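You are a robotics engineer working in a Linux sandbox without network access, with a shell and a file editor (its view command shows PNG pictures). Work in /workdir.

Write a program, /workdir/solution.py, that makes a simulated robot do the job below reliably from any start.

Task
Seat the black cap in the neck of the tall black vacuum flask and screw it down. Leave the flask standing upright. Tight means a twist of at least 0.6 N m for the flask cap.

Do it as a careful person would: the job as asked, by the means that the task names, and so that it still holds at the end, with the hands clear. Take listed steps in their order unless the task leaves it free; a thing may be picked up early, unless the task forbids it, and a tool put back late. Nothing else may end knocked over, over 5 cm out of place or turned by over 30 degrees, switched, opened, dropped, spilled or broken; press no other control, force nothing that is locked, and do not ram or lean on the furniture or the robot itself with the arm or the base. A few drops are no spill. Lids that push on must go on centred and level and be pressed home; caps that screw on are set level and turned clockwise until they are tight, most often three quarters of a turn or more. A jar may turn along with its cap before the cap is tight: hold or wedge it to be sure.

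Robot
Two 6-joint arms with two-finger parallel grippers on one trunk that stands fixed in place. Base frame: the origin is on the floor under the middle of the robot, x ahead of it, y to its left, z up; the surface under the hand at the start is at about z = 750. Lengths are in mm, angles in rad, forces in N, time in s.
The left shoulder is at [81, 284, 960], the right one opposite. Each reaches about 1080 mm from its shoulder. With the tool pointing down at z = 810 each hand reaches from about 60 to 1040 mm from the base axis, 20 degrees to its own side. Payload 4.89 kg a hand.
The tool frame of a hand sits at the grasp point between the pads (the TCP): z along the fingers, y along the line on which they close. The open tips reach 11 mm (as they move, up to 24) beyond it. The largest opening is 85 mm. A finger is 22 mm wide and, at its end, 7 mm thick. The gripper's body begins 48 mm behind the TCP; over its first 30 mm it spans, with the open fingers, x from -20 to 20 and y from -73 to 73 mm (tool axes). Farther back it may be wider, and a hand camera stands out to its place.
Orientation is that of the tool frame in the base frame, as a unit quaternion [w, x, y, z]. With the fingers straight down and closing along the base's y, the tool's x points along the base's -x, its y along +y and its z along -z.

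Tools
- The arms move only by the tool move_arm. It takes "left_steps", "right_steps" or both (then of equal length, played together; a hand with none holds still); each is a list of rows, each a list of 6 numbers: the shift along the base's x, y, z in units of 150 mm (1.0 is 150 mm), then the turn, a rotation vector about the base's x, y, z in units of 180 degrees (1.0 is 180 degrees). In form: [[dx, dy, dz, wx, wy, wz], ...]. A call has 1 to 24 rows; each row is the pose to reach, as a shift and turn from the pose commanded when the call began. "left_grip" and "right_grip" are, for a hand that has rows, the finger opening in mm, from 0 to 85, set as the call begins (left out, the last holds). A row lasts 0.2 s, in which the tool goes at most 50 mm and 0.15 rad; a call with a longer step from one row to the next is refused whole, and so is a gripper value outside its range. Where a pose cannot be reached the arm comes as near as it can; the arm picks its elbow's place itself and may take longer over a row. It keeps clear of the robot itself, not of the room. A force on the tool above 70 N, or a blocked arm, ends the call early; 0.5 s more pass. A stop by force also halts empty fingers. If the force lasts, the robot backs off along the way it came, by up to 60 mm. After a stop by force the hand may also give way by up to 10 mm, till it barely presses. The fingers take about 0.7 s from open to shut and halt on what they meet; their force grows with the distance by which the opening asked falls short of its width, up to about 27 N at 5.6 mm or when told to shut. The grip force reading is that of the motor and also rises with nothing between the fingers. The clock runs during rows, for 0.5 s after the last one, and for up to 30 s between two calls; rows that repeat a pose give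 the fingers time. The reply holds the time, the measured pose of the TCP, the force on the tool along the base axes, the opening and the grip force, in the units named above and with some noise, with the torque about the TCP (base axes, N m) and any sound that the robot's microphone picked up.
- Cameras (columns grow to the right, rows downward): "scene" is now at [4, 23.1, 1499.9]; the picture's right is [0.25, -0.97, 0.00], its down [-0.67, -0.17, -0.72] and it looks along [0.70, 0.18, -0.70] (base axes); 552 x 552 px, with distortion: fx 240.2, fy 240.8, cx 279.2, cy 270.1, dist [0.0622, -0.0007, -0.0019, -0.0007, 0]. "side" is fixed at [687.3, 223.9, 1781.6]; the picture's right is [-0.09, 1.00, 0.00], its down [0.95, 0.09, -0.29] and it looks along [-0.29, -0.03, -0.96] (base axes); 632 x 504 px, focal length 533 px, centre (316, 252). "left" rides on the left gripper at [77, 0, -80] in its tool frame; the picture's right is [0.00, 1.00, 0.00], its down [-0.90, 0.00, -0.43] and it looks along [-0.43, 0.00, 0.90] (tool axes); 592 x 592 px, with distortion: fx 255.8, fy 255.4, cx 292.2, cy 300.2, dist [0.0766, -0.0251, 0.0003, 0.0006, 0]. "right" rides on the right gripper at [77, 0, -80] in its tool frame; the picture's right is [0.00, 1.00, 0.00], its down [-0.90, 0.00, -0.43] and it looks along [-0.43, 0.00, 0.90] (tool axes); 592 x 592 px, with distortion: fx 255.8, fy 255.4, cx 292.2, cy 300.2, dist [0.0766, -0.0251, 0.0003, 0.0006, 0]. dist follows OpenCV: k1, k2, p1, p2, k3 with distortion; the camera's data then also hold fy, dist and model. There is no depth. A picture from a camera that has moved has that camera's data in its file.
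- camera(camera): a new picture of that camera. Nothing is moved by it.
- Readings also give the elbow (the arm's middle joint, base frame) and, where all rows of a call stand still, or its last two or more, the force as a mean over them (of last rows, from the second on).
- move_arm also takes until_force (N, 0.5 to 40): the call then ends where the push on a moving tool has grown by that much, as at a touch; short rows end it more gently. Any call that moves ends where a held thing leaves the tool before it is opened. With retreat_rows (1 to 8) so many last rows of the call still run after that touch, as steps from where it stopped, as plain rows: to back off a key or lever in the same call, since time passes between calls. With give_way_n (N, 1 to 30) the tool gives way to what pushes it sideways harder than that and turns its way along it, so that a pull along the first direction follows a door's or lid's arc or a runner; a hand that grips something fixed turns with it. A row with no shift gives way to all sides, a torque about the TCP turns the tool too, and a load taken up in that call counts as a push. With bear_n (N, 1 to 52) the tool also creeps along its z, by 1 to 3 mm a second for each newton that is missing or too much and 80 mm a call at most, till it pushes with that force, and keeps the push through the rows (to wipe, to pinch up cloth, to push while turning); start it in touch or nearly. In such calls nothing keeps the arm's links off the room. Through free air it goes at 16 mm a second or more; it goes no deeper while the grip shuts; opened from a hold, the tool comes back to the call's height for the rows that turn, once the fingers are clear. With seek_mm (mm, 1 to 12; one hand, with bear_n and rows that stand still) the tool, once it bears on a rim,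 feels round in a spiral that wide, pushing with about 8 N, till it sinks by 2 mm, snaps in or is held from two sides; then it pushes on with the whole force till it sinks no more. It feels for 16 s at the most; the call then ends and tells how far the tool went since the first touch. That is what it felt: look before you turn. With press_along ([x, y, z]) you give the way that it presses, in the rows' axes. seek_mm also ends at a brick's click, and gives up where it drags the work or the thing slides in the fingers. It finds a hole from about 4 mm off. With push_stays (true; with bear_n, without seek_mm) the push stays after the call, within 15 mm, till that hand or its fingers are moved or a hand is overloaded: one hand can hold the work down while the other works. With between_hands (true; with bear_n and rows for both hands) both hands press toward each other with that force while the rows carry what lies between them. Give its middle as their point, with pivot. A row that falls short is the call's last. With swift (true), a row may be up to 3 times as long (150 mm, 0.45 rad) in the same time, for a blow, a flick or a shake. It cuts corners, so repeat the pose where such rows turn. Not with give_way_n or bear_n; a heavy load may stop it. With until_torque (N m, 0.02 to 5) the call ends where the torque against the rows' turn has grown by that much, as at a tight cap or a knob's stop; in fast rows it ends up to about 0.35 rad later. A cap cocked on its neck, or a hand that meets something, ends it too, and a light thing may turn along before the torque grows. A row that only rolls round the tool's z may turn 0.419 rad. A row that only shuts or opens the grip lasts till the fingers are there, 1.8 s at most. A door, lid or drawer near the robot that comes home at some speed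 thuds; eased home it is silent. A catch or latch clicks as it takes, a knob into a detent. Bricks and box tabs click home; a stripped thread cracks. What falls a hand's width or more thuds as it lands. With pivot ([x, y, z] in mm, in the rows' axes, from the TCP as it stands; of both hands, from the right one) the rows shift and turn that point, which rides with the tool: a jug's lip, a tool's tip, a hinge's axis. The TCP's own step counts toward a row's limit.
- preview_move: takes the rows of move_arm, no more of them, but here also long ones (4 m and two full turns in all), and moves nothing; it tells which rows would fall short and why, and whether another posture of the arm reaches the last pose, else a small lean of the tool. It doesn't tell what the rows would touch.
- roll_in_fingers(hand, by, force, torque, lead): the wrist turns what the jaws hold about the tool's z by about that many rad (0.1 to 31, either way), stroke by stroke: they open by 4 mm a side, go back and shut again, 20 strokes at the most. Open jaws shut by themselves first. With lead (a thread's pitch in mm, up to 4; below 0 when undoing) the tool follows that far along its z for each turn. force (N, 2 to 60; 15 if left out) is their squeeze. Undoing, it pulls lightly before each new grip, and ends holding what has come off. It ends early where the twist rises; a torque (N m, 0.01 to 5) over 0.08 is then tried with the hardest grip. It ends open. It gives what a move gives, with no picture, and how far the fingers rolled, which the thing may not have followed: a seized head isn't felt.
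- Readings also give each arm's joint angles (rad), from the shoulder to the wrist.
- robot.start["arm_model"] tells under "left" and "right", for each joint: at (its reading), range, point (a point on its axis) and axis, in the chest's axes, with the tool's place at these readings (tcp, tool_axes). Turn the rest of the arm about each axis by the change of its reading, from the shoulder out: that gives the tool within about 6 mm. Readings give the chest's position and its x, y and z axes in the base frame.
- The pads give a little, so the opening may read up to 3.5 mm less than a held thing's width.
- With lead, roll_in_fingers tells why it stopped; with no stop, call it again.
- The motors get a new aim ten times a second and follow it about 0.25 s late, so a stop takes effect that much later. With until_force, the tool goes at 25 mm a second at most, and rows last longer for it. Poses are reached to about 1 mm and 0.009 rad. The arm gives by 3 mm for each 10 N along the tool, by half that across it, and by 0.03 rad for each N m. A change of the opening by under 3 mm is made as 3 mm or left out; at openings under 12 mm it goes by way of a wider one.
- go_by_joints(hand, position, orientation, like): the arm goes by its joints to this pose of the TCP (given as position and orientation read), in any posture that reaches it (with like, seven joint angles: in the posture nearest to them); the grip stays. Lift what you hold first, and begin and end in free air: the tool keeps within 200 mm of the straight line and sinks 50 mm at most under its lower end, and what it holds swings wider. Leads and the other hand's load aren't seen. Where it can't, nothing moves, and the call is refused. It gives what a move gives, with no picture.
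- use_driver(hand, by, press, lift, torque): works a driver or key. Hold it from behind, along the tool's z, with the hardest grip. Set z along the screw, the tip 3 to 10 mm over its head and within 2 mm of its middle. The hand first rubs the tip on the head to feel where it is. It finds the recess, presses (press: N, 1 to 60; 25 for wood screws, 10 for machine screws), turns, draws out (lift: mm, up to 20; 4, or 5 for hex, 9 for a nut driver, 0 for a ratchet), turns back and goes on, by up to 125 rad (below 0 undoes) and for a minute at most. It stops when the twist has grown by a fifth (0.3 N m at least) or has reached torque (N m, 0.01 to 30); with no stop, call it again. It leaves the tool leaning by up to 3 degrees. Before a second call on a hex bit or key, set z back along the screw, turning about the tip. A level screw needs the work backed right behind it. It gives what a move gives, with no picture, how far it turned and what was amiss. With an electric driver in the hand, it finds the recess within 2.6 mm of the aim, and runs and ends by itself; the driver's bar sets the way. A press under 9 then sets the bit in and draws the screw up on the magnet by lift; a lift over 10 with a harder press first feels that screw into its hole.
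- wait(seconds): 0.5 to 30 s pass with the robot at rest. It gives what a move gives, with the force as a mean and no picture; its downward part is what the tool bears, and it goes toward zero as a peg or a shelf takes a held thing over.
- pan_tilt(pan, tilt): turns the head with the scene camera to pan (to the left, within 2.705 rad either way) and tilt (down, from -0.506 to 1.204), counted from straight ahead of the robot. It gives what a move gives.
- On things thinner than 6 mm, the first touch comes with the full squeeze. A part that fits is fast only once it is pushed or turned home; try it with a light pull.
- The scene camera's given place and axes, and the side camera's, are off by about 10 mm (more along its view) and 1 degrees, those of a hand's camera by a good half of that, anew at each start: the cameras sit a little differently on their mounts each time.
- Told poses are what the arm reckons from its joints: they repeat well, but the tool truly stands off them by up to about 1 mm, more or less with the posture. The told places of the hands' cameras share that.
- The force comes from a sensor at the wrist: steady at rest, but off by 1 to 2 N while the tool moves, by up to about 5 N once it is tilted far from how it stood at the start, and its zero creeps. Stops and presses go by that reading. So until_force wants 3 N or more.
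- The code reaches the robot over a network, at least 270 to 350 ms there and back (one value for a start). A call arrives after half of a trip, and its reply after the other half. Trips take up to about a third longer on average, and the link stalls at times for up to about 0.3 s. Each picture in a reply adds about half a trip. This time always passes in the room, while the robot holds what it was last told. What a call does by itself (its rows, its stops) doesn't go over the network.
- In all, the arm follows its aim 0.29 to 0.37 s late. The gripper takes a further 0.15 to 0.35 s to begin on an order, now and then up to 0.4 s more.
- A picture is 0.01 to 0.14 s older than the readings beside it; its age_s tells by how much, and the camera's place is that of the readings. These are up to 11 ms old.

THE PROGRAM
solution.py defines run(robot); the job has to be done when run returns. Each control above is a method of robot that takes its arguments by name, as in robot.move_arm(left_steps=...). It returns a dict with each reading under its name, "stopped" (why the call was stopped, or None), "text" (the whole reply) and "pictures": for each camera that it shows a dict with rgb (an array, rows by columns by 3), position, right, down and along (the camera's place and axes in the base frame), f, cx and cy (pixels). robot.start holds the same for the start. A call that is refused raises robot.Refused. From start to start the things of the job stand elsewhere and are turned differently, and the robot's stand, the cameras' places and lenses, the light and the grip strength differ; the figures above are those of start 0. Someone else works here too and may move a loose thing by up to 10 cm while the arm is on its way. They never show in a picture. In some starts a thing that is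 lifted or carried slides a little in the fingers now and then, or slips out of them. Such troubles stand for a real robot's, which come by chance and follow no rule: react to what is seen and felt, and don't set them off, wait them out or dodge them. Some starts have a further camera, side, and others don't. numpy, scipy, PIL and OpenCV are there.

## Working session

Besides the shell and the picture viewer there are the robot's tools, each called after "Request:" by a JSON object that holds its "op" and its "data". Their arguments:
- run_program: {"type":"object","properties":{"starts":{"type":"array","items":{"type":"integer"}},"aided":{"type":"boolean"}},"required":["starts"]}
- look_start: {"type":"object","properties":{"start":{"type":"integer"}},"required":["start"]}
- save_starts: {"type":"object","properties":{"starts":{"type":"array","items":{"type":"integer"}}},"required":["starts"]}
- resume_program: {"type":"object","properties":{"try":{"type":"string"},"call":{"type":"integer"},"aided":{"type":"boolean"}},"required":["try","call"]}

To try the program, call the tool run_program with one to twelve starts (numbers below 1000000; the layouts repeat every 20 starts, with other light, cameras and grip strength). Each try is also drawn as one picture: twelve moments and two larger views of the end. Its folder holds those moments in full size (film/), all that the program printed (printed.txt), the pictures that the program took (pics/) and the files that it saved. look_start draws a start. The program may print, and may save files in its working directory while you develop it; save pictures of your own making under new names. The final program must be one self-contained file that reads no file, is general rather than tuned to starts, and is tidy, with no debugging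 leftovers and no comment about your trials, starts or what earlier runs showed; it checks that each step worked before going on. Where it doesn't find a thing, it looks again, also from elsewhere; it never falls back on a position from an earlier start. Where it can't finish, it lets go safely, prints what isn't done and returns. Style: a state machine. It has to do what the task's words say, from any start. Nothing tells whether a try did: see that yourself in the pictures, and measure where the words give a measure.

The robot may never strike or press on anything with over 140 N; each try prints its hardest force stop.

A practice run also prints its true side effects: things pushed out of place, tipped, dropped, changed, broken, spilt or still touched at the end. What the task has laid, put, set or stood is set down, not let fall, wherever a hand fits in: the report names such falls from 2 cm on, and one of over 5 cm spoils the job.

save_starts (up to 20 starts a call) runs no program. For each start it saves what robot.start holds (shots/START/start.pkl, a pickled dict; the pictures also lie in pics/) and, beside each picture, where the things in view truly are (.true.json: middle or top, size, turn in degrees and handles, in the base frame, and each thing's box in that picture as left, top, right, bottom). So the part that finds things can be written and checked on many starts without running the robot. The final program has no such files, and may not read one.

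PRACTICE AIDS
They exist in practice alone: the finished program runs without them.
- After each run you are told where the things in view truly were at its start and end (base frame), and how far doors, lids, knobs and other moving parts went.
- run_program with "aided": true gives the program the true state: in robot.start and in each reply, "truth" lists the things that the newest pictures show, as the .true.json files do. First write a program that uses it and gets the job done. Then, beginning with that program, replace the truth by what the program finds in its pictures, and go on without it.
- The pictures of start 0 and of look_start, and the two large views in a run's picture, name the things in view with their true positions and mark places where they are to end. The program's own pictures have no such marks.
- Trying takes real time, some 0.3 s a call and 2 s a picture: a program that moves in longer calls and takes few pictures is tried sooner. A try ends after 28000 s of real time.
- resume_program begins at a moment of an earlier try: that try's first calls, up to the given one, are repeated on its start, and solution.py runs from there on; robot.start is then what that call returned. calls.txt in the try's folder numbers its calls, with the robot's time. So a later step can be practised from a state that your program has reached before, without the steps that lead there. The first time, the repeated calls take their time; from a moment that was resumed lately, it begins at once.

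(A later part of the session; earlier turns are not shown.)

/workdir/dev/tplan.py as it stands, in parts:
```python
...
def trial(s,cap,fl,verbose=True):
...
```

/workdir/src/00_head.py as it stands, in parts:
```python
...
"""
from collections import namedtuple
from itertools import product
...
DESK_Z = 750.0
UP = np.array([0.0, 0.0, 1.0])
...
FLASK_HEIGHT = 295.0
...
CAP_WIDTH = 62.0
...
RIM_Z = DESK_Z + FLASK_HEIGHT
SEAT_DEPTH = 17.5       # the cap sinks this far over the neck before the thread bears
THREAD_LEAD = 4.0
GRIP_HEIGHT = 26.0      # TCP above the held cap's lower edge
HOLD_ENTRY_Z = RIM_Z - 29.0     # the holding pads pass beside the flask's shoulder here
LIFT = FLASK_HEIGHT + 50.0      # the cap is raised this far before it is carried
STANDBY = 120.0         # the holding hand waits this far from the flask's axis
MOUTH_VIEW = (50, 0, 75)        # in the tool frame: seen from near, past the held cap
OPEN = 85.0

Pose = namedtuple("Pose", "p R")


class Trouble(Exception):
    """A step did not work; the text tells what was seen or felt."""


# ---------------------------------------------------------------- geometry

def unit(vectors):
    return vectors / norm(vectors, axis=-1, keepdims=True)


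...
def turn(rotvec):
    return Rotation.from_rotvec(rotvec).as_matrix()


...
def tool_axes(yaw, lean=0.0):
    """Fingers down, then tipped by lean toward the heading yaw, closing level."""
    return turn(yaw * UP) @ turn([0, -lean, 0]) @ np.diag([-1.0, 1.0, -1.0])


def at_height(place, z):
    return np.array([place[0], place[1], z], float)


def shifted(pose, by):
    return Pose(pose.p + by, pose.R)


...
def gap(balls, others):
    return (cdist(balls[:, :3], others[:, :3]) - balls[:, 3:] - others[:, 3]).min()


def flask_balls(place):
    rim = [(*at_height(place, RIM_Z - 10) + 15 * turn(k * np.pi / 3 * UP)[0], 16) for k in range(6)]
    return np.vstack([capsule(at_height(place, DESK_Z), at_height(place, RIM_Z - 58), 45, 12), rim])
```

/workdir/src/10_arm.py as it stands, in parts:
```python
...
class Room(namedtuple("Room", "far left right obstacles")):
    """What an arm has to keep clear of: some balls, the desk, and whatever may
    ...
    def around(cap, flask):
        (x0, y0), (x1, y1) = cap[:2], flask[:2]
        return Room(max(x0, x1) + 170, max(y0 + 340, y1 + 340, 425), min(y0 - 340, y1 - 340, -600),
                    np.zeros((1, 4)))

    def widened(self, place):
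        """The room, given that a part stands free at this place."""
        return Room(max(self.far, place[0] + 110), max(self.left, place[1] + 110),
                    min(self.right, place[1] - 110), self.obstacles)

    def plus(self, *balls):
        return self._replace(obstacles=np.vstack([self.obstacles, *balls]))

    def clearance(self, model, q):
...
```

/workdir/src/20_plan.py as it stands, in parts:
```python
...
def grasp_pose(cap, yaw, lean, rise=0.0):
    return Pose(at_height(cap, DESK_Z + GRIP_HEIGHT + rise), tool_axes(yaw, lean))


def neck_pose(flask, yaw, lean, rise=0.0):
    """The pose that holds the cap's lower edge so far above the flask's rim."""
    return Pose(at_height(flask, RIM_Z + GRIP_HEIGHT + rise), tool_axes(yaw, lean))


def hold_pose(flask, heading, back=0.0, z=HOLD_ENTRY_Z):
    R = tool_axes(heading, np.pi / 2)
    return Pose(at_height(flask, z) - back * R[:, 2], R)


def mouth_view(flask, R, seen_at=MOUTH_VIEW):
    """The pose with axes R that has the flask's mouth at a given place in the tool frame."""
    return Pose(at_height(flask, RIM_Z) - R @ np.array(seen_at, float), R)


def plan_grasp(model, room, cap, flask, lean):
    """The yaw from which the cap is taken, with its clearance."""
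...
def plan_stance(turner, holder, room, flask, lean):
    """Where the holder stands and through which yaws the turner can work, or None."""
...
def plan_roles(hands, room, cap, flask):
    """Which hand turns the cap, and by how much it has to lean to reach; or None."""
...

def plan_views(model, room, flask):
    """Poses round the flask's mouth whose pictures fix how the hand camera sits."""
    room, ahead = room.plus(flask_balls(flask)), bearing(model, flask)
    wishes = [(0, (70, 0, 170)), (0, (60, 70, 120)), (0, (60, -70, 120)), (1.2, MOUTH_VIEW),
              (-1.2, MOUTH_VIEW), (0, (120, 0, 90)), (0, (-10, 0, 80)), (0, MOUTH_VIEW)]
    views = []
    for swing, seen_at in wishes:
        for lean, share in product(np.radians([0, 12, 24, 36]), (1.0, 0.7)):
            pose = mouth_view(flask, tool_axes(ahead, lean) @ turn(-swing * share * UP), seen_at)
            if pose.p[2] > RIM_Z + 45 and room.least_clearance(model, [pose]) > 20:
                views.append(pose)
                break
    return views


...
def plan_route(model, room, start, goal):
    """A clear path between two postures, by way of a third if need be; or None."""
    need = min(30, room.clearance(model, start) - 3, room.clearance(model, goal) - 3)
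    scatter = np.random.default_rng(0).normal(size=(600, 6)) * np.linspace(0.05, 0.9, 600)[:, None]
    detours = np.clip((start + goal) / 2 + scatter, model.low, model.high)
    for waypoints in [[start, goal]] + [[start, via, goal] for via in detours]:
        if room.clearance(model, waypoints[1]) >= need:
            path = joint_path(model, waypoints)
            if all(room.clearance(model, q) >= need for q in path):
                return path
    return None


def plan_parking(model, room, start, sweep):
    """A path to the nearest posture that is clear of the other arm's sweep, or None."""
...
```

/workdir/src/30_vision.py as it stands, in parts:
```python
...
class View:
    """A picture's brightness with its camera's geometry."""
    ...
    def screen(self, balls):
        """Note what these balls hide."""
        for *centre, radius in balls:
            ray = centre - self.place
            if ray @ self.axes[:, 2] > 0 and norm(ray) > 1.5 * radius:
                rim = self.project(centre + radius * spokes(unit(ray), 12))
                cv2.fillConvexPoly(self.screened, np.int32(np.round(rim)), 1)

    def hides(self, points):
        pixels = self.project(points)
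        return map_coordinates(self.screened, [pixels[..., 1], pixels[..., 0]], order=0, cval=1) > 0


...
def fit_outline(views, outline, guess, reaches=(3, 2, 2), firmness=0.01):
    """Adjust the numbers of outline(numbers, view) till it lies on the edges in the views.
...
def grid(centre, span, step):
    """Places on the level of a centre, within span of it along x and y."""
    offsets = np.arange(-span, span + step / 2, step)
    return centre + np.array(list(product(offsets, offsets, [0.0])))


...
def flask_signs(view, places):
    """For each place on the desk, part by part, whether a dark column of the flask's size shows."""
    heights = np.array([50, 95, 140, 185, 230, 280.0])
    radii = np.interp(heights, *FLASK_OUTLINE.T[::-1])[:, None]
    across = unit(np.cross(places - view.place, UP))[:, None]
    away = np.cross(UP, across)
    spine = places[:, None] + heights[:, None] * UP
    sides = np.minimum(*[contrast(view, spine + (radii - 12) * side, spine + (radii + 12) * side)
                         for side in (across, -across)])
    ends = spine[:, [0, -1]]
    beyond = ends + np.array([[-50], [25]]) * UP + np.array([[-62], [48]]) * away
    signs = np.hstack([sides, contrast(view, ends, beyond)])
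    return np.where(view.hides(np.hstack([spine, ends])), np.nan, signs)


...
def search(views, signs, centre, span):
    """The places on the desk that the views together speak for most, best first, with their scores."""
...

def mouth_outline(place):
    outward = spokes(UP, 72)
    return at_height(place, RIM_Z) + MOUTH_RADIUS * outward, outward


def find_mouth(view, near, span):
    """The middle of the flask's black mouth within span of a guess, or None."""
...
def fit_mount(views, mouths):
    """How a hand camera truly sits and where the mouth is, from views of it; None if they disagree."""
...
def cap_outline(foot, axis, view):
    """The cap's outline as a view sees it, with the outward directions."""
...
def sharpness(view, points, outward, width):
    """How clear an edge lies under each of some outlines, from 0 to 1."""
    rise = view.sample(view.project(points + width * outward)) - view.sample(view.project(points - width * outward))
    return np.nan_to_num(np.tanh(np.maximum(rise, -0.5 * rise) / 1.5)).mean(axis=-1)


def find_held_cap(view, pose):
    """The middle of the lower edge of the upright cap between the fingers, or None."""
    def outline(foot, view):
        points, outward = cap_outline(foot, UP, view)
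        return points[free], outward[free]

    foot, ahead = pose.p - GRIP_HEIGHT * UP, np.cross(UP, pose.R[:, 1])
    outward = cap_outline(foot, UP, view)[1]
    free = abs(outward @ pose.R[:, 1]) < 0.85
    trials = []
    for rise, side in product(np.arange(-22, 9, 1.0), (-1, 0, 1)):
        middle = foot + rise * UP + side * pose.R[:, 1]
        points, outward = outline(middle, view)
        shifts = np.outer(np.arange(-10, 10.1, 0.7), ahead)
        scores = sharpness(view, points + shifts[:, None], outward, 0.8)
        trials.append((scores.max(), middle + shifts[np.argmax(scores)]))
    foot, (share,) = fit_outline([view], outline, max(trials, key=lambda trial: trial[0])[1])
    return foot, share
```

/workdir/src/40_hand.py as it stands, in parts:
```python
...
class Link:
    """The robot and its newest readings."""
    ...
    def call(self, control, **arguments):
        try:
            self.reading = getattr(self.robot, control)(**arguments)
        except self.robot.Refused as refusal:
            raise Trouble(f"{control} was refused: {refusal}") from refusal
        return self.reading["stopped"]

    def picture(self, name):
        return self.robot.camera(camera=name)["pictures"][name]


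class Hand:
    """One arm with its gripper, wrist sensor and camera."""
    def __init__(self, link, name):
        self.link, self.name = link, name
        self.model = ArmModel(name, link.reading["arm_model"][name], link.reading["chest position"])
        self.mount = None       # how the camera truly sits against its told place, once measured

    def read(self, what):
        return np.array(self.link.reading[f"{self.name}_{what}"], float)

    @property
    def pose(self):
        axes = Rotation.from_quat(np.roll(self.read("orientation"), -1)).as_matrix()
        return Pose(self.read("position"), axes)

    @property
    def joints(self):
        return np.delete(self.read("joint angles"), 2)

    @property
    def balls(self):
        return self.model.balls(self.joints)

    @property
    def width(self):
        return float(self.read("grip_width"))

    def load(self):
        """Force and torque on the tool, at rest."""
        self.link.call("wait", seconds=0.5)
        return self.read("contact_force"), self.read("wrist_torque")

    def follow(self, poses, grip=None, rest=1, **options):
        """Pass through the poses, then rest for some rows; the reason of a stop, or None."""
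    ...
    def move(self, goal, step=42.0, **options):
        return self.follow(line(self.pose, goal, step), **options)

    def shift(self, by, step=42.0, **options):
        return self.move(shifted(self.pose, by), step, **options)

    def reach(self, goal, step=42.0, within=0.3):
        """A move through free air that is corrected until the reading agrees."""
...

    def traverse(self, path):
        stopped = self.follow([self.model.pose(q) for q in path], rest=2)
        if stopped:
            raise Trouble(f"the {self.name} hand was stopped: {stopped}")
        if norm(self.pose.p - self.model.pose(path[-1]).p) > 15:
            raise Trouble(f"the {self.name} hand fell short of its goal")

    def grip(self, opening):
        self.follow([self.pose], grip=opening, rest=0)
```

View /workdir/pics/m.png

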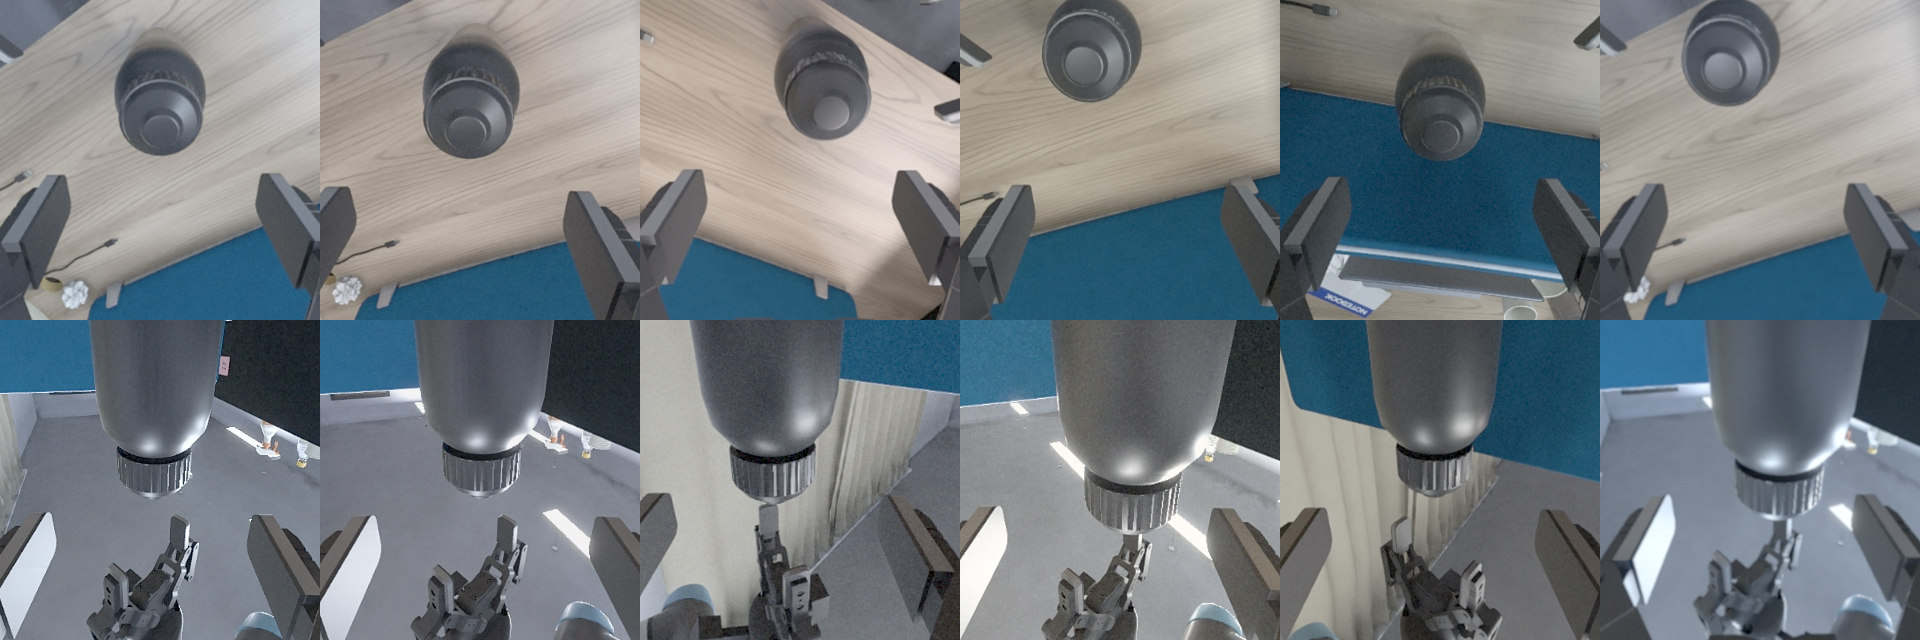

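```bash
cd /workdir && python3 - <<'EOF'
p='/workdir/src/30_vision.py'; s=open(p).read()
s=s.replace("    return np.where(view.hides(np.hstack([spine, ends])), np.nan, signs)","""    overhead = norm((places - view.place)[:, :2], axis=1, keepdims=True) < 130
    return np.where(overhead | view.hides(np.hstack([spine, ends])), np.nan, signs)""")
i=s.index('def find_held_cap')
s=s[:i]+'''def find_held_cap(view, pose):
    """The middle of the lower edge of the upright cap between the fingers, or None."""
    def outline(foot, view):
        points, outward = cap_outline(foot, UP, view)
        return points[free], outward[free]

    foot, sideways = pose.p - GRIP_HEIGHT * UP, pose.R[:, 1]
    free = abs(cap_outline(foot, UP, view)[1] @ sideways) < 0.85
    shifts = np.outer(np.arange(-10, 10.1, 0.7), np.cross(UP, sideways))
    trials = []
    for rise, side in product(np.arange(-22, 9), (-1, 0, 1)):
        middle = foot + rise * UP + side * sideways
        points, outward = outline(middle, view)
        scores = sharpness(view, points + shifts[:, None], outward, 0.8)
        trials.append((scores.max(), middle + shifts[np.argmax(scores)]))
    foot, (share,) = fit_outline([view], outline, max(trials, key=lambda trial: trial[0])[1])
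    return foot if share > 0.45 else None


def find_standing_cap(view, near, span):
    """The middle of the lower edge of an upright cap on the level of a guess, or None."""
    foot = near
    for span, width in ((span, 3.0), (4, 1.2)):
        points, outward = cap_outline(foot, UP, view)
        shifts = grid(np.zeros(3), span, 0.7 * width)
        foot = foot + shifts[np.argmax(sharpness(view, points + shifts[:, None], outward, width))]
    place, (share,) = fit_outline([view], lambda trial, view: cap_outline(at_height(trial, near[2]), UP, view),
                                  foot[:2])
    return at_height(place, near[2]) if share > 0.45 else None
'''
open(p,'w').write(s)

p='/workdir/src/40_hand.py'; s=open(p).read()
s=s.replace('''        self.mount = None       # how the camera truly sits against its told place, once measured
''','''        self.camera_at = (link.picture(name)["position"] - self.pose.p) @ self.pose.R
        self.mount = None       # how the camera truly sits against its told place, once measured
''')
s=s.replace('''    def load(self):''','''    @property
    def yaw(self):
        """The heading of a tool whose fingers close level."""
        x, y, _ = self.pose.R[:, 1]
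        return np.arctan2(-x, y)

    @property
    def holds_cap(self):
        return abs(self.width - CAP_WIDTH) < 4 and self.read("grip_force") > 8

    def look(self):
        picture, (p, R) = self.link.picture(self.name), self.pose
        return View(dict(picture, position=p + R @ self.camera_at), self.mount)

    def load(self):''')
s=s.replace('''    def traverse(self, path):''','''    def creep(self, goal):
        """A slow move that should meet nothing."""
        if self.move(goal, step=20, until_force=7):
            raise Trouble(f"the {self.name} hand was stopped on its way")

    def traverse(self, path):''')
open(p,'w').write(s)

p='/workdir/src/20_plan.py'; s=open(p).read()
s=s.replace('''    scatter = np''','''    floor = min(model.pose(start).p[2], model.pose(goal).p[2]) - 12
    scatter = np''')
s=s.replace("if all(room.clearance(model, q) >= need for q in path):","if all(model.pose(q).p[2] > floor and room.clearance(model, q) >= need for q in path):")
open(p,'w').write(s)
EOF
cat > src/50_job.py <<'EOF'


# ---------------------------------------------------------------- the job

class Job:
    """The state machine: each state does one step, checks it and returns the next state."""

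    def __init__(self, robot):
        self.link = Link(robot)
        self.hands = [Hand(self.link, name) for name in ("left", "right")]
        self.fixed_cameras = [name for name in ("scene", "side") if name in robot.start["pictures"]]
        self.room = None
        self.flask = self.cap = None    # the middle of the mouth; of the cap's place on the desk
        self.false_caps = []
        self.turner = self.holder = self.lean = self.stance = None
        self.cap_offset = None          # from the TCP to the held cap's lower edge
        self.seated = self.holding = self.tight = self.done = False
        self.turned = 0.0

    # ---- shared steps

    def look_around(self):
        views = [View(self.link.picture(name)) for name in self.fixed_cameras]
        views += [hand.look() for hand in self.hands]
        for view, hand in product(views, self.hands):
            view.screen(hand.balls)
        return views

    def travel(self, hand, goal, then=(), room=None):
        """Take a hand to a pose; the other one first leaves the way and the poses that come then."""
        other, model = self.hands[hand is self.hands[0]], hand.model
        room = room or self.room.plus(flask_balls(self.flask))
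        stays = other.holds_cap or self.holding
        joints = model.joints(goal)
        path = joints is not None and plan_route(model, room.plus(other.balls) if stays else room,
                                                 hand.joints, joints)
        if not path:
            raise Trouble(f"there is no clear way for the {hand.name} hand")
        postures = [hand.joints] + path + [model.joints(pose, strict=False) for pose in then]
        sweep = np.vstack([model.balls(q) for q in postures])
        if not stays and gap(other.balls, sweep) < 35:
            parking = plan_parking(other.model, room.plus(hand.balls), other.joints, sweep)
            if not parking:
                raise Trouble(f"the {other.name} hand cannot leave the way")
            other.traverse(parking)
        hand.traverse(path)

    def rise(self, hand):
        """Straight up, till the hand and what it holds are above the flask."""
        p, R = hand.pose
        if p[2] < TRAVEL_Z - 5:
            stopped = hand.move(Pose(at_height(p, TRAVEL_Z), R), rest=2)
            if stopped:
                raise Trouble(f"the {hand.name} hand was stopped: {stopped}")

    def hover_over_cap(self):
        """Take the turner above the cap's place; gives the pose from which it would grasp."""
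        yaw, free = plan_grasp(self.turner.model, self.room, self.cap, self.flask, self.lean)
        if free < 5:
            raise Trouble("the cap is out of the hand's reach")
        way_down = [grasp_pose(self.cap, yaw, self.lean, rise) for rise in np.linspace(0, LIFT, 4)]
        self.travel(self.turner, way_down[-1], way_down)
        return way_down[0]

    def search_mouth(self):
        """Look for the mouth from higher up, in case the flask was moved."""
        lookouts = plan_views(self.turner.model, self.room, self.flask, [(0, (100, 0, 190))])
        for pose in lookouts:
            self.travel(self.turner, pose)
            mouth = find_mouth(self.turner.look(), self.flask, 135)
            if mouth is not None:
                self.flask, self.room = mouth, self.room.widened(mouth)
                return
        raise Trouble("the flask's mouth is not to be seen")

    # ---- states

    def survey(self):
        """Find both parts roughly, looking from new places till the pictures agree."""
        for round_, lookout in enumerate([None] + LOOKOUTS):
            if lookout:
                x, y, yaw = lookout
                self.link.call("pan_tilt", pan=float(np.arctan2(y, x)), tilt=0.85)
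                self.travel(self.hands[y < 0], Pose(np.array([x, y, 1230.0]), tool_axes(yaw)), room=OPEN_AIR)
            views, doubt = self.look_around(), 0.04 * round_
            flask = pick_place(search(views, flask_signs, *WORK_AREA), [], doubt)
            if flask is None:
                continue
            for view in views:
                view.screen(flask_balls(flask) + [0, 0, 0, 25])
            cap = pick_place(search(views, cap_signs, *WORK_AREA), self.false_caps, doubt)
            if cap is not None:
                self.flask, self.cap = at_height(flask, RIM_Z), cap
                self.room = (self.room or Room.around(cap, flask)).widened(cap).widened(flask)
                return self.assign_hands
        raise Trouble("the flask was not found" if flask is None else "the cap was not found")

    def assign_hands(self):
        roles = plan_roles(self.hands, self.room, self.cap, self.flask)
        if roles is None:
            raise Trouble("the hands cannot reach both the cap and the flask")
        self.turner, self.holder, self.lean = roles
        return self.calibrate if self.turner.mount is None else self.inspect

    def calibrate(self):
        """Look at the mouth from all round, to learn how the turner's camera sits."""
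        self.search_mouth()
        poses, views, mouths = plan_views(self.turner.model, self.room, self.flask, MOUNT_VIEWS), [], []
        for pose in poses:
            self.travel(self.turner, pose, poses)
            view = self.turner.look()
            mouth = find_mouth(view, self.flask, 25)
            if mouth is not None:
                views.append(view)
                mouths.append(mouth)
        found = len(views) >= 5 and fit_mount(views, mouths)
        if not found:
            raise Trouble("the pictures of the mouth do not agree")
        self.turner.mount, self.flask = found
        return self.inspect

    def inspect(self):
        """See from above that the cap is still there, and the flask out of the arm's way."""
        self.hover_over_cap()
        views = self.look_around()
        score, flask = search(views, flask_signs, self.flask, 130)[0]
        if score > 0.5 and norm((flask - self.flask)[:2]) > 40:
            return self.survey
        view = self.turner.look()
        view.screen(flask_balls(self.flask))
        score, cap = search([view], cap_signs, self.cap, 150)[0]
        if score < 0.35:
            self.false_caps.append(self.cap)
            raise Trouble("the cap is not where it was seen")
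        moved, self.cap = norm(cap - self.cap) > 50, cap
        return self.survey if moved else self.grasp

    def grasp(self):
        """Go down on the cap with a look at each halt, grip it by its skirt and lift it."""
        turner, goal = self.turner, self.hover_over_cap()
        for rise in (130, 60):
            turner.creep(shifted(goal, rise * UP))
            cap = find_standing_cap(turner.look(), self.cap, 20)
            if cap is None:
                raise Trouble("no upright cap lies under the hand")
            self.cap, goal = cap, Pose(cap + GRIP_HEIGHT * UP, goal.R)
        turner.reach(shifted(goal, 60 * UP), within=0.6)
        turner.creep(goal)
        turner.grip(0)
        if not turner.holds_cap:
            raise Trouble(f"the fingers closed to {turner.width:.0f} mm, not on the cap")
        self.rise(turner)
        return self.aim

    def aim(self):
        """Carry the cap beside the mouth and measure both in one picture."""
        turner = self.turner
        self.stance = plan_stance(turner.model, self.holder.model, self.room, self.flask, self.lean)
        if self.stance is None:
            raise Trouble("the hands find no room at the flask")
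        on_neck = neck_pose(self.flask, self.stance.seat_yaw, self.lean, -SEAT_DEPTH)
        self.travel(turner, mouth_view(self.flask, on_neck.R), [on_neck])
        view = turner.look()
        foot, mouth = find_held_cap(view, turner.pose), find_mouth(view, self.flask, 20)
        if not turner.holds_cap or foot is None:
            raise Trouble("the cap is not held level")
        if mouth is None:
            self.search_mouth()
            return self.aim
        self.cap_offset = on_neck.R @ turner.pose.R.T @ (foot - turner.pose.p)
        moved, self.flask = norm(mouth - self.flask) > 8, mouth
        return self.aim if moved else self.seat

    def seat(self):
        """Lower the cap over the neck; where it lands on the rim, feel which way it has to go."""
        turner = self.turner
        on_rim = Pose(self.flask - self.cap_offset, tool_axes(self.stance.seat_yaw, self.lean))
        turner.reach(shifted(on_rim, 30 * UP), within=1)
        touched = turner.move(shifted(on_rim, 6 * UP), step=4, until_force=4)
        for _ in range(0 if touched else 6):
            turner.reach(shifted(on_rim, 5 * UP))
            force, torque = turner.load()
            turner.move(shifted(on_rim, -(SEAT_DEPTH + 7) * UP), step=2, until_force=4)
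            depth = on_rim.p[2] - turner.pose.p[2]
            if turner.holds_cap and abs(depth - SEAT_DEPTH) < 4:
                self.flask = at_height(turner.pose.p + self.cap_offset, RIM_Z)
                self.seated, self.turned = True, 0.0
                turner.shift(-1.5 * UP)
                return self.hold
            if not turner.holds_cap or abs(depth) > 4:
                break
            turner.shift(-3.5 * UP, step=1.5, rest=2)
            lever = np.cross(UP, turner.load()[1] - torque)
            turner.shift(7 * UP)
            on_rim = shifted(on_rim, 0.8 * unit(lever))
        if not turner.holds_cap:
            raise Trouble("the cap left the hand above the flask")
        self.rise(turner)
        return self.aim

    def hold(self):
        """Take the flask by its shoulder with the other hand and press it onto the desk."""
        holder, heading = self.holder, self.stance.heading
        self.travel(holder, hold_pose(self.flask, heading, STANDBY))
        holder.reach(hold_pose(self.flask, heading, STANDBY), within=0.6)
        self.holding = True
        holder.creep(hold_pose(self.flask, heading))
        holder.move(hold_pose(self.flask, heading, z=HOLD_Z), step=3, until_force=7)
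        holder.grip(0)
        if holder.width < 76:
            raise Trouble(f"the holding fingers closed to {holder.width:.0f} mm, not on the flask")
        holder.shift(-8 * UP, step=2)
        return self.screw

    def screw(self):
        """Turn the cap clockwise stroke by stroke, at the end in small steps, till it is tight."""
        stroke = self.stance.first_yaw - self.stance.last_yaw
        left, small_steps = 0.0, None
        while self.turned < 4 * np.pi:
            if left < 0.05:
                slack, left = self.regrip(), stroke
            if small_steps is None:
                turned, stopped = self.spin(left, step=0.1, until_torque=0.2)
                small_steps = 0 if stopped else None
            else:
                turned, _ = self.spin(0.04, step=0.02)
                twist, small_steps = self.twist() - slack, small_steps + 1
                if twist >= TIGHT or (small_steps >= 48 and twist >= TIGHT_ENOUGH):
                    break
                if small_steps >= 5 and twist < 0.12:
                    small_steps = None
                elif small_steps in (16, 24, 32):
                    self.holder.shift(-2.5 * UP)
            left -= turned
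            if not self.turner.holds_cap:
                raise Trouble("the fingers lost the cap")
        else:
            raise Trouble("the cap turns without getting tight")
        if self.turned < np.pi:
            raise Trouble("the cap jammed before it was down")
        print(f"The cap turned by {np.degrees(self.turned):.0f} degrees and bore {twist:.2f} N m.")
        self.tight = True
        return self.release

    def regrip(self):
        """Take the seated cap anew at the start of a stroke; gives the twist read with no load."""
        turner, stance = self.turner, self.stance
        depth = SEAT_DEPTH + THREAD_LEAD * min(self.turned / (2 * np.pi), 1)
        yaw = wrap(turner.yaw, (stance.first_yaw + stance.last_yaw) / 2)
        poses = [neck_pose(self.flask, way, self.lean, -depth)
                 for way in np.linspace(yaw, stance.first_yaw, 2 + int(abs(stance.first_yaw - yaw) / 0.13))]
        turner.grip(CAP_WIDTH + 14)
        turner.reach(poses[0], step=8, within=2)
        turner.follow(poses[1:])
        turner.reach(poses[-1], within=0.6)
        slack = self.twist()
        turner.grip(0)
        if not turner.holds_cap:
            raise Trouble(f"the fingers closed to {turner.width:.0f} mm, not on the cap")
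        turner.shift(-1.5 * UP)
        return slack

    def spin(self, angle, step, **options):
        """Turn the gripped cap clockwise along its thread; gives how far, and the reason of a stop."""
        (p, R), yaw = self.turner.pose, self.turner.yaw
        count = int(np.ceil(angle / step))
        poses = [Pose(p - THREAD_LEAD * way / (2 * np.pi) * UP, turn(-way * UP) @ R)
                 for way in np.linspace(0, angle, count + 1)[1:]]
        stopped = self.turner.follow(poses, **options)
        turned = wrap(yaw - self.turner.yaw, angle / 2)
        self.turned += turned
        return turned, stopped

    def twist(self):
        return np.mean([self.turner.load()[1][2] for _ in range(4)])

    def release(self):
        """Let go with both hands; the turner keeps the flask down while the holder comes free."""
        turner, holder = self.turner, self.holder
        if self.holding:
            turner.shift(-6 * UP, step=2)
            holder.grip(OPEN)
            for _ in range(12):
                holder.shift(4 * UP, rest=2)
                if holder.pose.p[2] > HOLD_ENTRY_Z - 6 and holder.load()[0][2] > -6:
                    break
            else:
                raise Trouble("the holding hand does not come free")
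            holder.reach(Pose(at_height(holder.pose.p, HOLD_ENTRY_Z), holder.pose.R), step=4, within=1)
            holder.creep(hold_pose(self.flask, self.stance.heading, STANDBY))
            self.holding = False
            turner.shift(6 * UP, step=2)
        turner.grip(OPEN)
        turner.creep(shifted(turner.pose, 55 * UP))
        return self.check

    def check(self):
        """See that the flask stands as before, with the cap on its neck."""
        turner = self.turner
        turner.reach(shifted(turner.pose, 45 * UP), within=3)
        foot = self.flask - (SEAT_DEPTH + THREAD_LEAD) * UP
        self.done = self.tight and find_standing_cap(turner.look(), foot, 15) is not None
        return None

    def recover(self):
        """After a trouble, empty the hands safely and lift them, to begin again."""
        if self.seated:
            return self.release
        self.link.call("wait", seconds=2)
        for hand in self.hands:
            if hand.holds_cap:
                self.rise(hand)
                hand.move(shifted(self.hover_over_cap(), -8 * UP), step=20, until_force=5)
            hand.grip(OPEN)
            self.rise(hand)
        return self.survey


def run(robot):
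    job = Job(robot)
    state, visits = job.survey, Counter()
    while state and visits[state] < MAX_VISITS:
        visits[state] += 1
        try:
            state = state()
        except Trouble as trouble:
            print(f"{state.__name__}: {trouble}")
            state = job.recover
    print("Done: the cap is screwed tight." if job.done else "Not done")
EOF
python3 - <<'EOF'
p='/workdir/src/00_head.py'; s=open(p).read()
s=s.replace("from collections import namedtuple","from collections import Counter, namedtuple")
s=s.replace('''LIFT = FLASK_HEIGHT + 50.0      # the cap is raised this far before it is carried
''','''HOLD_Z = RIM_Z - 41.0           # and close on it here
LIFT = FLASK_HEIGHT + 50.0      # the cap is raised this far before it is carried
TRAVEL_Z = DESK_Z + GRIP_HEIGHT + LIFT
''')
s=s.replace('''OPEN = 85.0
''','''OPEN = 85.0
TIGHT = 0.85            # the twist aimed at; the task asks for 0.6
TIGHT_ENOUGH = 0.7      # where the flask turns in the holding fingers before that
MAX_VISITS = 8          # of any one state

WORK_AREA = (740, -50), 460     # the middle and half the side of the square that is searched
LOOKOUTS = [(520, -150, 0.0), (520, 150, 0.0), (640, -250, 0.6), (640, 200, -0.6),
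            (380, -250, 0.0), (380, 150, 0.0)]      # x, y and heading of a hand that searches
# A turn of the wrist and the mouth's place in the tool frame, for each picture that measures a camera.
MOUNT_VIEWS = [(0, (70, 0, 170)), (0, (60, 70, 120)), (0, (60, -70, 120)), (1.2, MOUTH_VIEW),
               (-1.2, MOUTH_VIEW), (0, (120, 0, 90)), (0, (-10, 0, 80)), (0, MOUTH_VIEW)]
''')
s=s.replace('''def at_height(place, z):''','''def wrap(angle, near):
    return near + (angle - near + np.pi) % (2 * np.pi) - np.pi


def at_height(place, z):''')
open(p,'w').write(s)
p='/workdir/src/20_plan.py'; s=open(p).read()
s=s.replace("def plan_views(model, room, flask):\n    \"\"\"Poses round the flask's mouth whose pictures fix how the hand camera sits.\"\"\"","def plan_views(model, room, flask, wishes):\n    \"\"\"Reachable poses for views of the mouth, each wished as a turn and a place in the tool frame.\"\"\"")
i=s.index("    wishes = [(0, (70"); j=s.index("    views = []")
s=s[:i]+s[j:]
open(p,'w').write(s)
p='/workdir/src/10_arm.py'; s=open(p).read()
s+='''

OPEN_AIR = Room(250, 425, -600, np.zeros((1, 4)))       # high over the desk, whatever stands on it
'''
open(p,'w').write(s)
p='/workdir/src/30_vision.py'; s=open(p).read()
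s=s.replace('''def mouth_outline(place):''','''def pick_place(peaks, ruled_out, doubt):
    """The best of a search's places if it stands out, allowing for so much doubt; else None."""
    peaks = [(score, place) for score, place in peaks if all(norm(place - other) > 60 for other in ruled_out)]
    (best, place), (second, _) = peaks[:2]
    return place if best > 0.5 - doubt and best - second > 0.2 - doubt else None


def mouth_outline(place):''')
open(p,'w').write(s)
EOF
cat > dev/harness.py <<'EOF'


# ======== development harness
import pickle,sys,time
np.set_printoptions(precision=2,suppress=True,linewidth=220)
_run=run; TRUTH={}; LOG=[None]; JOB=[None]; STATE=['']; NPIC=[0]; SAVE=set()
def log(*a): print(*a,file=LOG[0],flush=True)
def note(r):
    for t in r.get('truth',[]): TRUTH[t['name']]=t
def tstr():
    return ' '.join(f"{k[:2] if k[0]=='v' else 'cap'} {TRUTH[k]['centre']} y{TRUTH[k]['yaw']} t{TRUTH[k]['tilt']}" for k in('vacuum flask','flask cap') if k in TRUTH)
def _call(self,control,_o=Link.call,**a):
    st=_o(self,control,**a); r=self.reading; note(r)
    hs=[h for h in('left','right') if h+'_steps' in a] or ([JOB[0].turner.name] if JOB[0].turner else [])
    log(f"  {r['time_s']:6.1f} {control[:4]}",*[f"{h[0]} n{len(a.get(h+'_steps',[]))} {r[h+'_position']} w{r[h+'_grip_width']} g{r[h+'_grip_force']} F{r[h+'_contact_force']} T{r[h+'_wrist_torque']}" for h in hs],'STOP '+st[:60] if st else '')
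    return st
Link.call=_call
def _picture(self,name):
    r=self.robot.camera(camera=name); note(r); j=JOB[0]
    if j and STATE[0] in SAVE:
        h={h.name:h for h in j.hands}.get(name)
        pickle.dump({'pic':r['pictures'][name],'truth':dict(TRUTH),'tcp':h and tuple(h.pose),'width':h and h.width,'mount':h and h.mount,'camera_at':h and h.camera_at,'balls':np.vstack([x.balls for x in j.hands])},open(f'{NPIC[0]:02d}_{STATE[0]}_{name}.pkl','wb'))
    log('  pic',NPIC[0],name,tstr()); NPIC[0]+=1
    return r['pictures'][name]
Link.picture=_picture
def _init(self,robot,_o=Job.__init__): note(robot.start); _o(self,robot); JOB[0]=self
Job.__init__=_init
SEQ=[]
def traced(f):
    def g(self):
        STATE[0]=f.__name__; SEQ.append(f.__name__[:4]); t=time.process_time(); log('STATE',f.__name__,tstr())
        try: return f(self)
        except Trouble as e: log('TROUBLE',e); raise
        finally: log(f'  cpu {time.process_time()-t:.1f} flask',self.flask,'cap',self.cap,'off',self.cap_offset,'lean',self.lean,self.turner and self.turner.name,self.stance and np.degrees(self.stance),'turned',np.degrees(self.turned).round())
    g.__name__=f.__name__; return g
for n in 'survey assign_hands calibrate inspect grasp aim seat hold screw release check recover upend retake give_up examine'.split():
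    if hasattr(Job,n): setattr(Job,n,traced(getattr(Job,n)))
def run(robot):
    LOG[0]=open('log.txt','w'); _run(robot)
    print(' '.join(SEQ),JOB[0].link.reading['time_s'],tstr())
EOF
cat > build.sh <<'EOF'
#!/bin/sh
# build.sh [dev files...]
cd /workdir; cat src/*.py "$@" > solution.py; python3 -c "import ast;ast.parse(open('/workdir/solution.py').read())"; wc -l solution.py
EOF
chmod +x build.sh; echo "SAVE.update(['aim','grasp','check','inspect'])" > dev/opt.py; ./build.sh dev/harness.py dev/opt.py; python3 -m pyflakes solution.py 2>/dev/null | head
```

```text
1095 solution.py
```

Request:
{"op": "run_program", "data": {"starts": [77,84], "aided": true}}

```text
start 77: the program ran to its end; ended at 377 s after 158 calls; force stops 0; side effects: flask/cap is still touched; picture: runs/017_start77/film.png
truly, at the start (base frame, mm): vacuum flask middle [856.0, -104.0, 897.0], turned 0.0 degrees
truly, at the end (base frame, mm): vacuum flask middle [856.0, -104.0, 897.0], turned 0.0 degrees; flask cap middle [854.0, -91.0, 1126.0], turned 118.0 degrees; laptop lid middle [1208.0, -120.0, 865.0], turned to 115.5 degrees (shut 0.0, open 115.0)
truly, parts that move: laptop lid turns from 0 (shut) to 115 (open) degrees: 115.5 at the start, 115.5 to 115.5 on the way, 115.5 at the end
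aim: the hands find no room at the flask
aim: the hands find no room at the flask
aim: the hands find no room at the flask
aim: the hands find no room at the flask
Not done
surv assi cali insp gras aim reco surv assi insp gras aim aim reco surv assi insp gras aim aim reco surv assi insp gras aim aim reco surv assi insp gras aim 375.9 va [856.0, -104.0, 897.0] y0.0 t0 cap [854.0, -91.0, 1126.0] y118.0 t0

start 84: the program ran to its end; ended at 467 s after 326 calls; force stops 0; side effects: none; picture: runs/017_start84/film.png
truly, at the start (base frame, mm): vacuum flask middle [448.0, -127.0, 897.0], turned 53.0 degrees
truly, at the end (base frame, mm): vacuum flask middle [448.0, -127.0, 897.0], turned 53.0 degrees; paper ball middle [898.0, -510.0, 773.0]; flask cap middle [897.0, -338.0, 773.0], turned 127.0 degrees; narrow lead plug middle [815.0, -329.0, 754.0], turned 90.0 degrees; slim carton middle [715.0, -585.0, 765.0], turned -171.0 degrees; spare lead middle [691.0, -529.0, 753.0]
aim: the right hand was stopped: stopped in row 13 (right hand): the held thing left the tool; the commanded pose is now the measured one
grasp: the right hand was stopped: stopped in row 11 (right hand): the held thing left the tool; the commanded pose is now the measured one
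inspect: the cap is not where it was seen
survey: the cap was not found
survey: the cap was not found
survey: the cap was not found
survey: the cap was not found
Not done
surv assi cali insp gras aim reco surv assi insp gras reco surv assi insp reco surv reco surv reco surv reco surv reco surv assi insp 463.8 va [448.0, -127.0, 897.0] y53.0 t0 cap [897.0, -338.0, 773.0] y127.0 t0
```

```bash
cd /workdir && grep -E "STATE|TROUB|cpu|STOP" runs/017_start77/log.txt | head -24 | cut -c1-220; echo; grep -E "STATE|TROUB|cpu|STOP" runs/017_start84/log.txt | head -64| cut -c1-200
```

```text
STATE survey va [856.0, -104.0, 897.0] y0.0 t0
  cpu 1.1 flask [ 840. -110. 1045.] cap [592. 106. 750.] off None lean None None None turned 0.0
STATE assign_hands va [856.0, -104.0, 897.0] y0.0 t0
  cpu 1.2 flask [ 840. -110. 1045.] cap [592. 106. 750.] off None lean 0.24434609527920614 right None turned 0.0
STATE calibrate va [856.0, -104.0, 897.0] y0.0 t0
  cpu 2.1 flask [ 856.06 -104.16 1045.  ] cap [592. 106. 750.] off None lean 0.24434609527920614 right None turned 0.0
STATE inspect va [856.0, -104.0, 897.0] y0.0 t0
  cpu 0.7 flask [ 856.06 -104.16 1045.  ] cap [594. 116. 750.] off None lean 0.24434609527920614 right None turned 0.0
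STATE grasp va [856.0, -104.0, 897.0] y0.0 t0 cap [600.0, 120.0, 773.0] y90.0 t0
  cpu 0.6 flask [ 856.06 -104.16 1045.  ] cap [600.3  119.63 750.  ] off None lean 0.24434609527920614 right None turned 0.0
STATE aim va [856.0, -104.0, 897.0] y0.0 t0 cap [600.0, 120.0, 1117.0] y90.0 t0
TROUBLE the hands find no room at the flask
  cpu 0.2 flask [ 856.06 -104.16 1045.  ] cap [600.3  119.63 750.  ] off None lean 0.24434609527920614 right None turned 0.0
STATE recover va [856.0, -104.0, 897.0] y0.0 t0 cap [600.0, 120.0, 1117.0] y90.0 t0
   100.6 move r n19 [601.0, 119.8, 776.5] w61.6 g22.7 F[-0.5, -0.5, 1.9] T[0.06, -0.03, 0.05] STOP stopped in row 19 (right hand): the force on the tool change
  cpu 0.3 flask [ 856.06 -104.16 1045.  ] cap [600.3  119.63 750.  ] off None lean 0.24434609527920614 right None turned 0.0
STATE survey va [856.0, -104.0, 897.0] y0.0 t0 cap [601.0, 120.0, 773.0] y90.0 t0
  cpu 2.1 flask [ 840. -118. 1045.] cap [592.  98. 750.] off None lean 0.24434609527920614 right None turned 0.0
STATE assign_hands va [856.0, -104.0, 897.0] y0.0 t0 cap [601.0, 120.0, 773.0] y90.0 t0
  cpu 1.3 flask [ 840. -118. 1045.] cap [592.  98. 750.] off None lean 0.24434609527920614 right None turned 0.0
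STATE inspect va [856.0, -104.0, 897.0] y0.0 t0 cap [601.0, 120.0, 773.0] y90.0 t0
  cpu 0.8 flask [ 840. -118. 1045.] cap [594. 116. 750.] off None lean 0.24434609527920614 right None turned 0.0
STATE grasp va [856.0, -104.0, 897.0] y0.0 t0 cap [601.0, 120.0, 773.0] y90.0 t0
  cpu 0.6 flask [ 840. -118. 1045.] cap [601.35 119.5  750.  ] off None lean 0.24434609527920614 right None turned 0.0

STATE survey va [448.0, -127.0, 897.0] y53.0 t0
  cpu 1.2 flask [ 448. -134. 1045.] cap [584. 154. 750.] off None lean None None None turned 0.0
STATE assign_hands va [448.0, -127.0, 897.0] y53.0 t0
  cpu 0.7 flask [ 448. -134. 1045.] cap [584. 154. 750.] off None lean 0.0 right None turned 0.0
STATE calibrate va [448.0, -127.0, 897.0] y53.0 t0
  cpu 2.3 flask [ 448.08 -126.98 1045.  ] cap [584. 154. 750.] off None lean 0.0 right None turned 0.0
STATE inspect va [448.0, -127.0, 897.0] y53.0 t0 cap [600.0, 170.0, 773.0] y90.0 t0
  cpu 0.8 flask [ 448.08 -126.98 1045.  ] cap [602. 164. 750.] off None lean 0.0 right None turned 0.0
STATE grasp va [448.0, -127.0, 897.0] y53.0 t0 cap [600.0, 170.0, 773.0] y90.0 t0
  cpu 0.5 flask [ 448.08 -126.98 1045.  ] cap [600.31 170.15 750.  ] off None lean 0.0 right None turned 0.0
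STATE aim va [448.0, -127.0, 897.0] y53.0 t0 cap [601.0, 170.0, 1117.0] y90.0 t0
    83.3 move r n17 [459.1, -49.0, 1145.3] w0.0 g18.4 F[0.5, 0.2, 0.7] T[0.0, 0.06, 0.01] STOP stopped in row 13 (right hand): the held thing left the tool
TROUBLE the right hand was stopped: stopped in row 13 (right hand): the held thing left the tool; the commanded pose is now the measured one
  cpu 0.3 flask [ 448.08 -126.98 1045.  ] cap [600.31 170.15 750.  ] off None lean 0.0 right [-43.12 141.05 141.05 -98.95] turned 0.0
STATE recover va [448.0, -127.0, 897.0] y53.0 t0 cap [698.0, -12.0, 779.0] y151.0 t11
  cpu 0.0 flask [ 448.08 -126.98 1045.  ] cap [600.31 170.15 750.  ] off None lean 0.0 right [-43.12 141.05 141.05 -98.95] turned 0.0
STATE survey va [448.0, -127.0, 897.0] y53.0 t0 cap [688.0, -12.0, 773.0] y153.0 t0
  cpu 1.2 flask [ 448. -134. 1045.] cap [672. -22. 750.] off None lean 0.0 right [-43.12 141.05 141.05 -98.95] turned 0.0
STATE assign_hands va [448.0, -127.0, 897.0] y53.0 t0 cap [688.0, -12.0, 773.0] y153.0 t0
  cpu 0.9 flask [ 448. -134. 1045.] cap [672. -22. 750.] off None lean 0.0 right [-43.12 141.05 141.05 -98.95] turned 0.0
STATE inspect va [448.0, -127.0, 897.0] y53.0 t0 cap [688.0, -12.0, 773.0] y153.0 t0
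  cpu 0.7 flask [ 448. -134. 1045.] cap [682. -20. 750.] off None lean 0.0 right [-43.12 141.05 141.05 -98.95] turned 0.0
STATE grasp va [448.0, -127.0, 897.0] y53.0 t0 cap [688.0, -12.0, 773.0] y153.0 t0
   133.0 move r n11 [688.3, -11.9, 1120.9] w40.9 g2.1 F[-0.6, 0.3, 0.0] T[-0.02, -0.09, 0.01] STOP stopped in row 11 (right hand): the held thing left the tool
TROUBLE the right hand was stopped: stopped in row 11 (right hand): the held thing left the tool; the commanded pose is now the measured one
  cpu 0.6 flask [ 448. -134. 1045.] cap [688.45 -12.25 750.  ] off None lean 0.0 right [-43.12 141.05 141.05 -98.95] turned 0.0
STATE recover va [448.0, -127.0, 897.0] y53.0 t0 cap [688.0, -12.0, 773.0] y153.0 t0
  cpu 0.0 flask [ 448. -134. 1045.] cap [688.45 -12.25 750.  ] off None lean 0.0 right [-43.12 141.05 141.05 -98.95] turned 0.0
STATE survey va [448.0, -127.0, 897.0] y53.0 t0 cap [688.0, -12.0, 773.0] y153.0 t0
  cpu 7.0 flask [ 448. -126. 1045.] cap [ 320. -510.  750.] off None lean 0.0 right [-43.12 141.05 141.05 -98.95] turned 0.0
STATE assign_hands va [448.0, -127.0, 897.0] y53.0 t0 cap [688.0, -12.0, 773.0] y153.0 t0
  cpu 0.6 flask [ 448. -126. 1045.] cap [ 320. -510.  750.] off None lean 0.0 right [-43.12 141.05 141.05 -98.95] turned 0.0
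STATE inspect va [448.0, -127.0, 897.0] y53.0 t0 cap [688.0, -12.0, 773.0] y153.0 t0
TROUBLE the cap is not where it was seen
  cpu 0.9 flask [ 448. -126. 1045.] cap [ 320. -510.  750.] off None lean 0.0 right [-43.12 141.05 141.05 -98.95] turned 0.0
STATE recover va [448.0, -127.0, 897.0] y53.0 t0 cap [688.0, -12.0, 773.0] y153.0 t0
  cpu 0.0 flask [ 448. -126. 1045.] cap [ 320. -510.  750.] off None lean 0.0 right [-43.12 141.05 141.05 -98.95] turned 0.0
STATE survey va [448.0, -127.0, 897.0] y53.0 t0 cap [688.0, -12.0, 773.0] y153.0 t0
TROUBLE the cap was not found
  cpu 9.3 flask [ 448. -126. 1045.] cap [ 320. -510.  750.] off None lean 0.0 right [-43.12 141.05 141.05 -98.95] turned 0.0
STATE recover va [448.0, -127.0, 897.0] y53.0 t0 cap [688.0, -12.0, 773.0] y153.0 t0
  cpu 0.0 flask [ 448. -126. 1045.] cap [ 320. -510.  750.] off None lean 0.0 right [-43.12 141.05 141.05 -98.95] turned 0.0
STATE survey va [448.0, -127.0, 897.0] y53.0 t0 cap [688.0, -12.0, 773.0] y153.0 t0
TROUBLE the cap was not found
  cpu 9.0 flask [ 448. -126. 1045.] cap [ 320. -510.  750.] off None lean 0.0 right [-43.12 141.05 141.05 -98.95] turned 0.0
STATE recover va [448.0, -127.0, 897.0] y53.0 t0 cap [688.0, -12.0, 773.0] y153.0 t0
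  cpu 0.0 flask [ 448. -126. 1045.] cap [ 320. -510.  750.] off None lean 0.0 right [-43.12 141.05 141.05 -98.95] turned 0.0
STATE survey va [448.0, -127.0, 897.0] y53.0 t0 cap [688.0, -12.0, 773.0] y153.0 t0
TROUBLE the cap was not found
  cpu 7.3 flask [ 448. -126. 1045.] cap [ 320. -510.  750.] off None lean 0.0 right [-43.12 141.05 141.05 -98.95] turned 0.0
STATE recover va [448.0, -127.0, 897.0] y53.0 t0 cap [688.0, -12.0, 773.0] y153.0 t0
  cpu 0.0 flask [ 448. -126. 1045.] cap [ 320. -510.  750.] off None lean 0.0 right [-43.12 141.05 141.05 -98.95] turned 0.0
STATE survey va [448.0, -127.0, 897.0] y53.0 t0 cap [688.0, -12.0, 773.0] y153.0 t0
TROUBLE the cap was not found
  cpu 7.1 flask [ 448. -126. 1045.] cap [ 320. -510.  750.] off None lean 0.0 right [-43.12 141.05 141.05 -98.95] turned 0.0
STATE recover va [448.0, -127.0, 897.0] y53.0 t0 cap [688.0, -12.0, 773.0] y153.0 t0
  cpu 0.0 flask [ 448. -126. 1045.] cap [ 320. -510.  750.] off None lean 0.0 right [-43.12 141.05 141.05 -98.95] turned 0.0
STATE survey va [448.0, -127.0, 897.0] y53.0 t0 cap [688.0, -12.0, 773.0] y153.0 t0
  cpu 7.2 flask [ 448. -126. 1045.] cap [ 936. -462.  750.] off None lean 0.0 right [-43.12 141.05 141.05 -98.95] turned 0.0
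STATE assign_hands va [448.0, -127.0, 897.0] y53.0 t0 cap [688.0, -12.0, 773.0] y153.0 t0
  cpu 0.3 flask [ 448. -126. 1045.] cap [ 936. -462.  750.] off None lean 0.24434609527920614 right [-43.12 141.05 141.05 -98.95] turned 0.0
STATE inspect va [448.0, -127.0, 897.0] y53.0 t0 cap [688.0, -12.0, 773.0] y153.0 t0
  cpu 0.6 flask [ 448. -126. 1045.] cap [ 898. -340.  750.] off None lean 0.24434609527920614 right [-43.12 141.05 141.05 -98.95] turned 0.0
```

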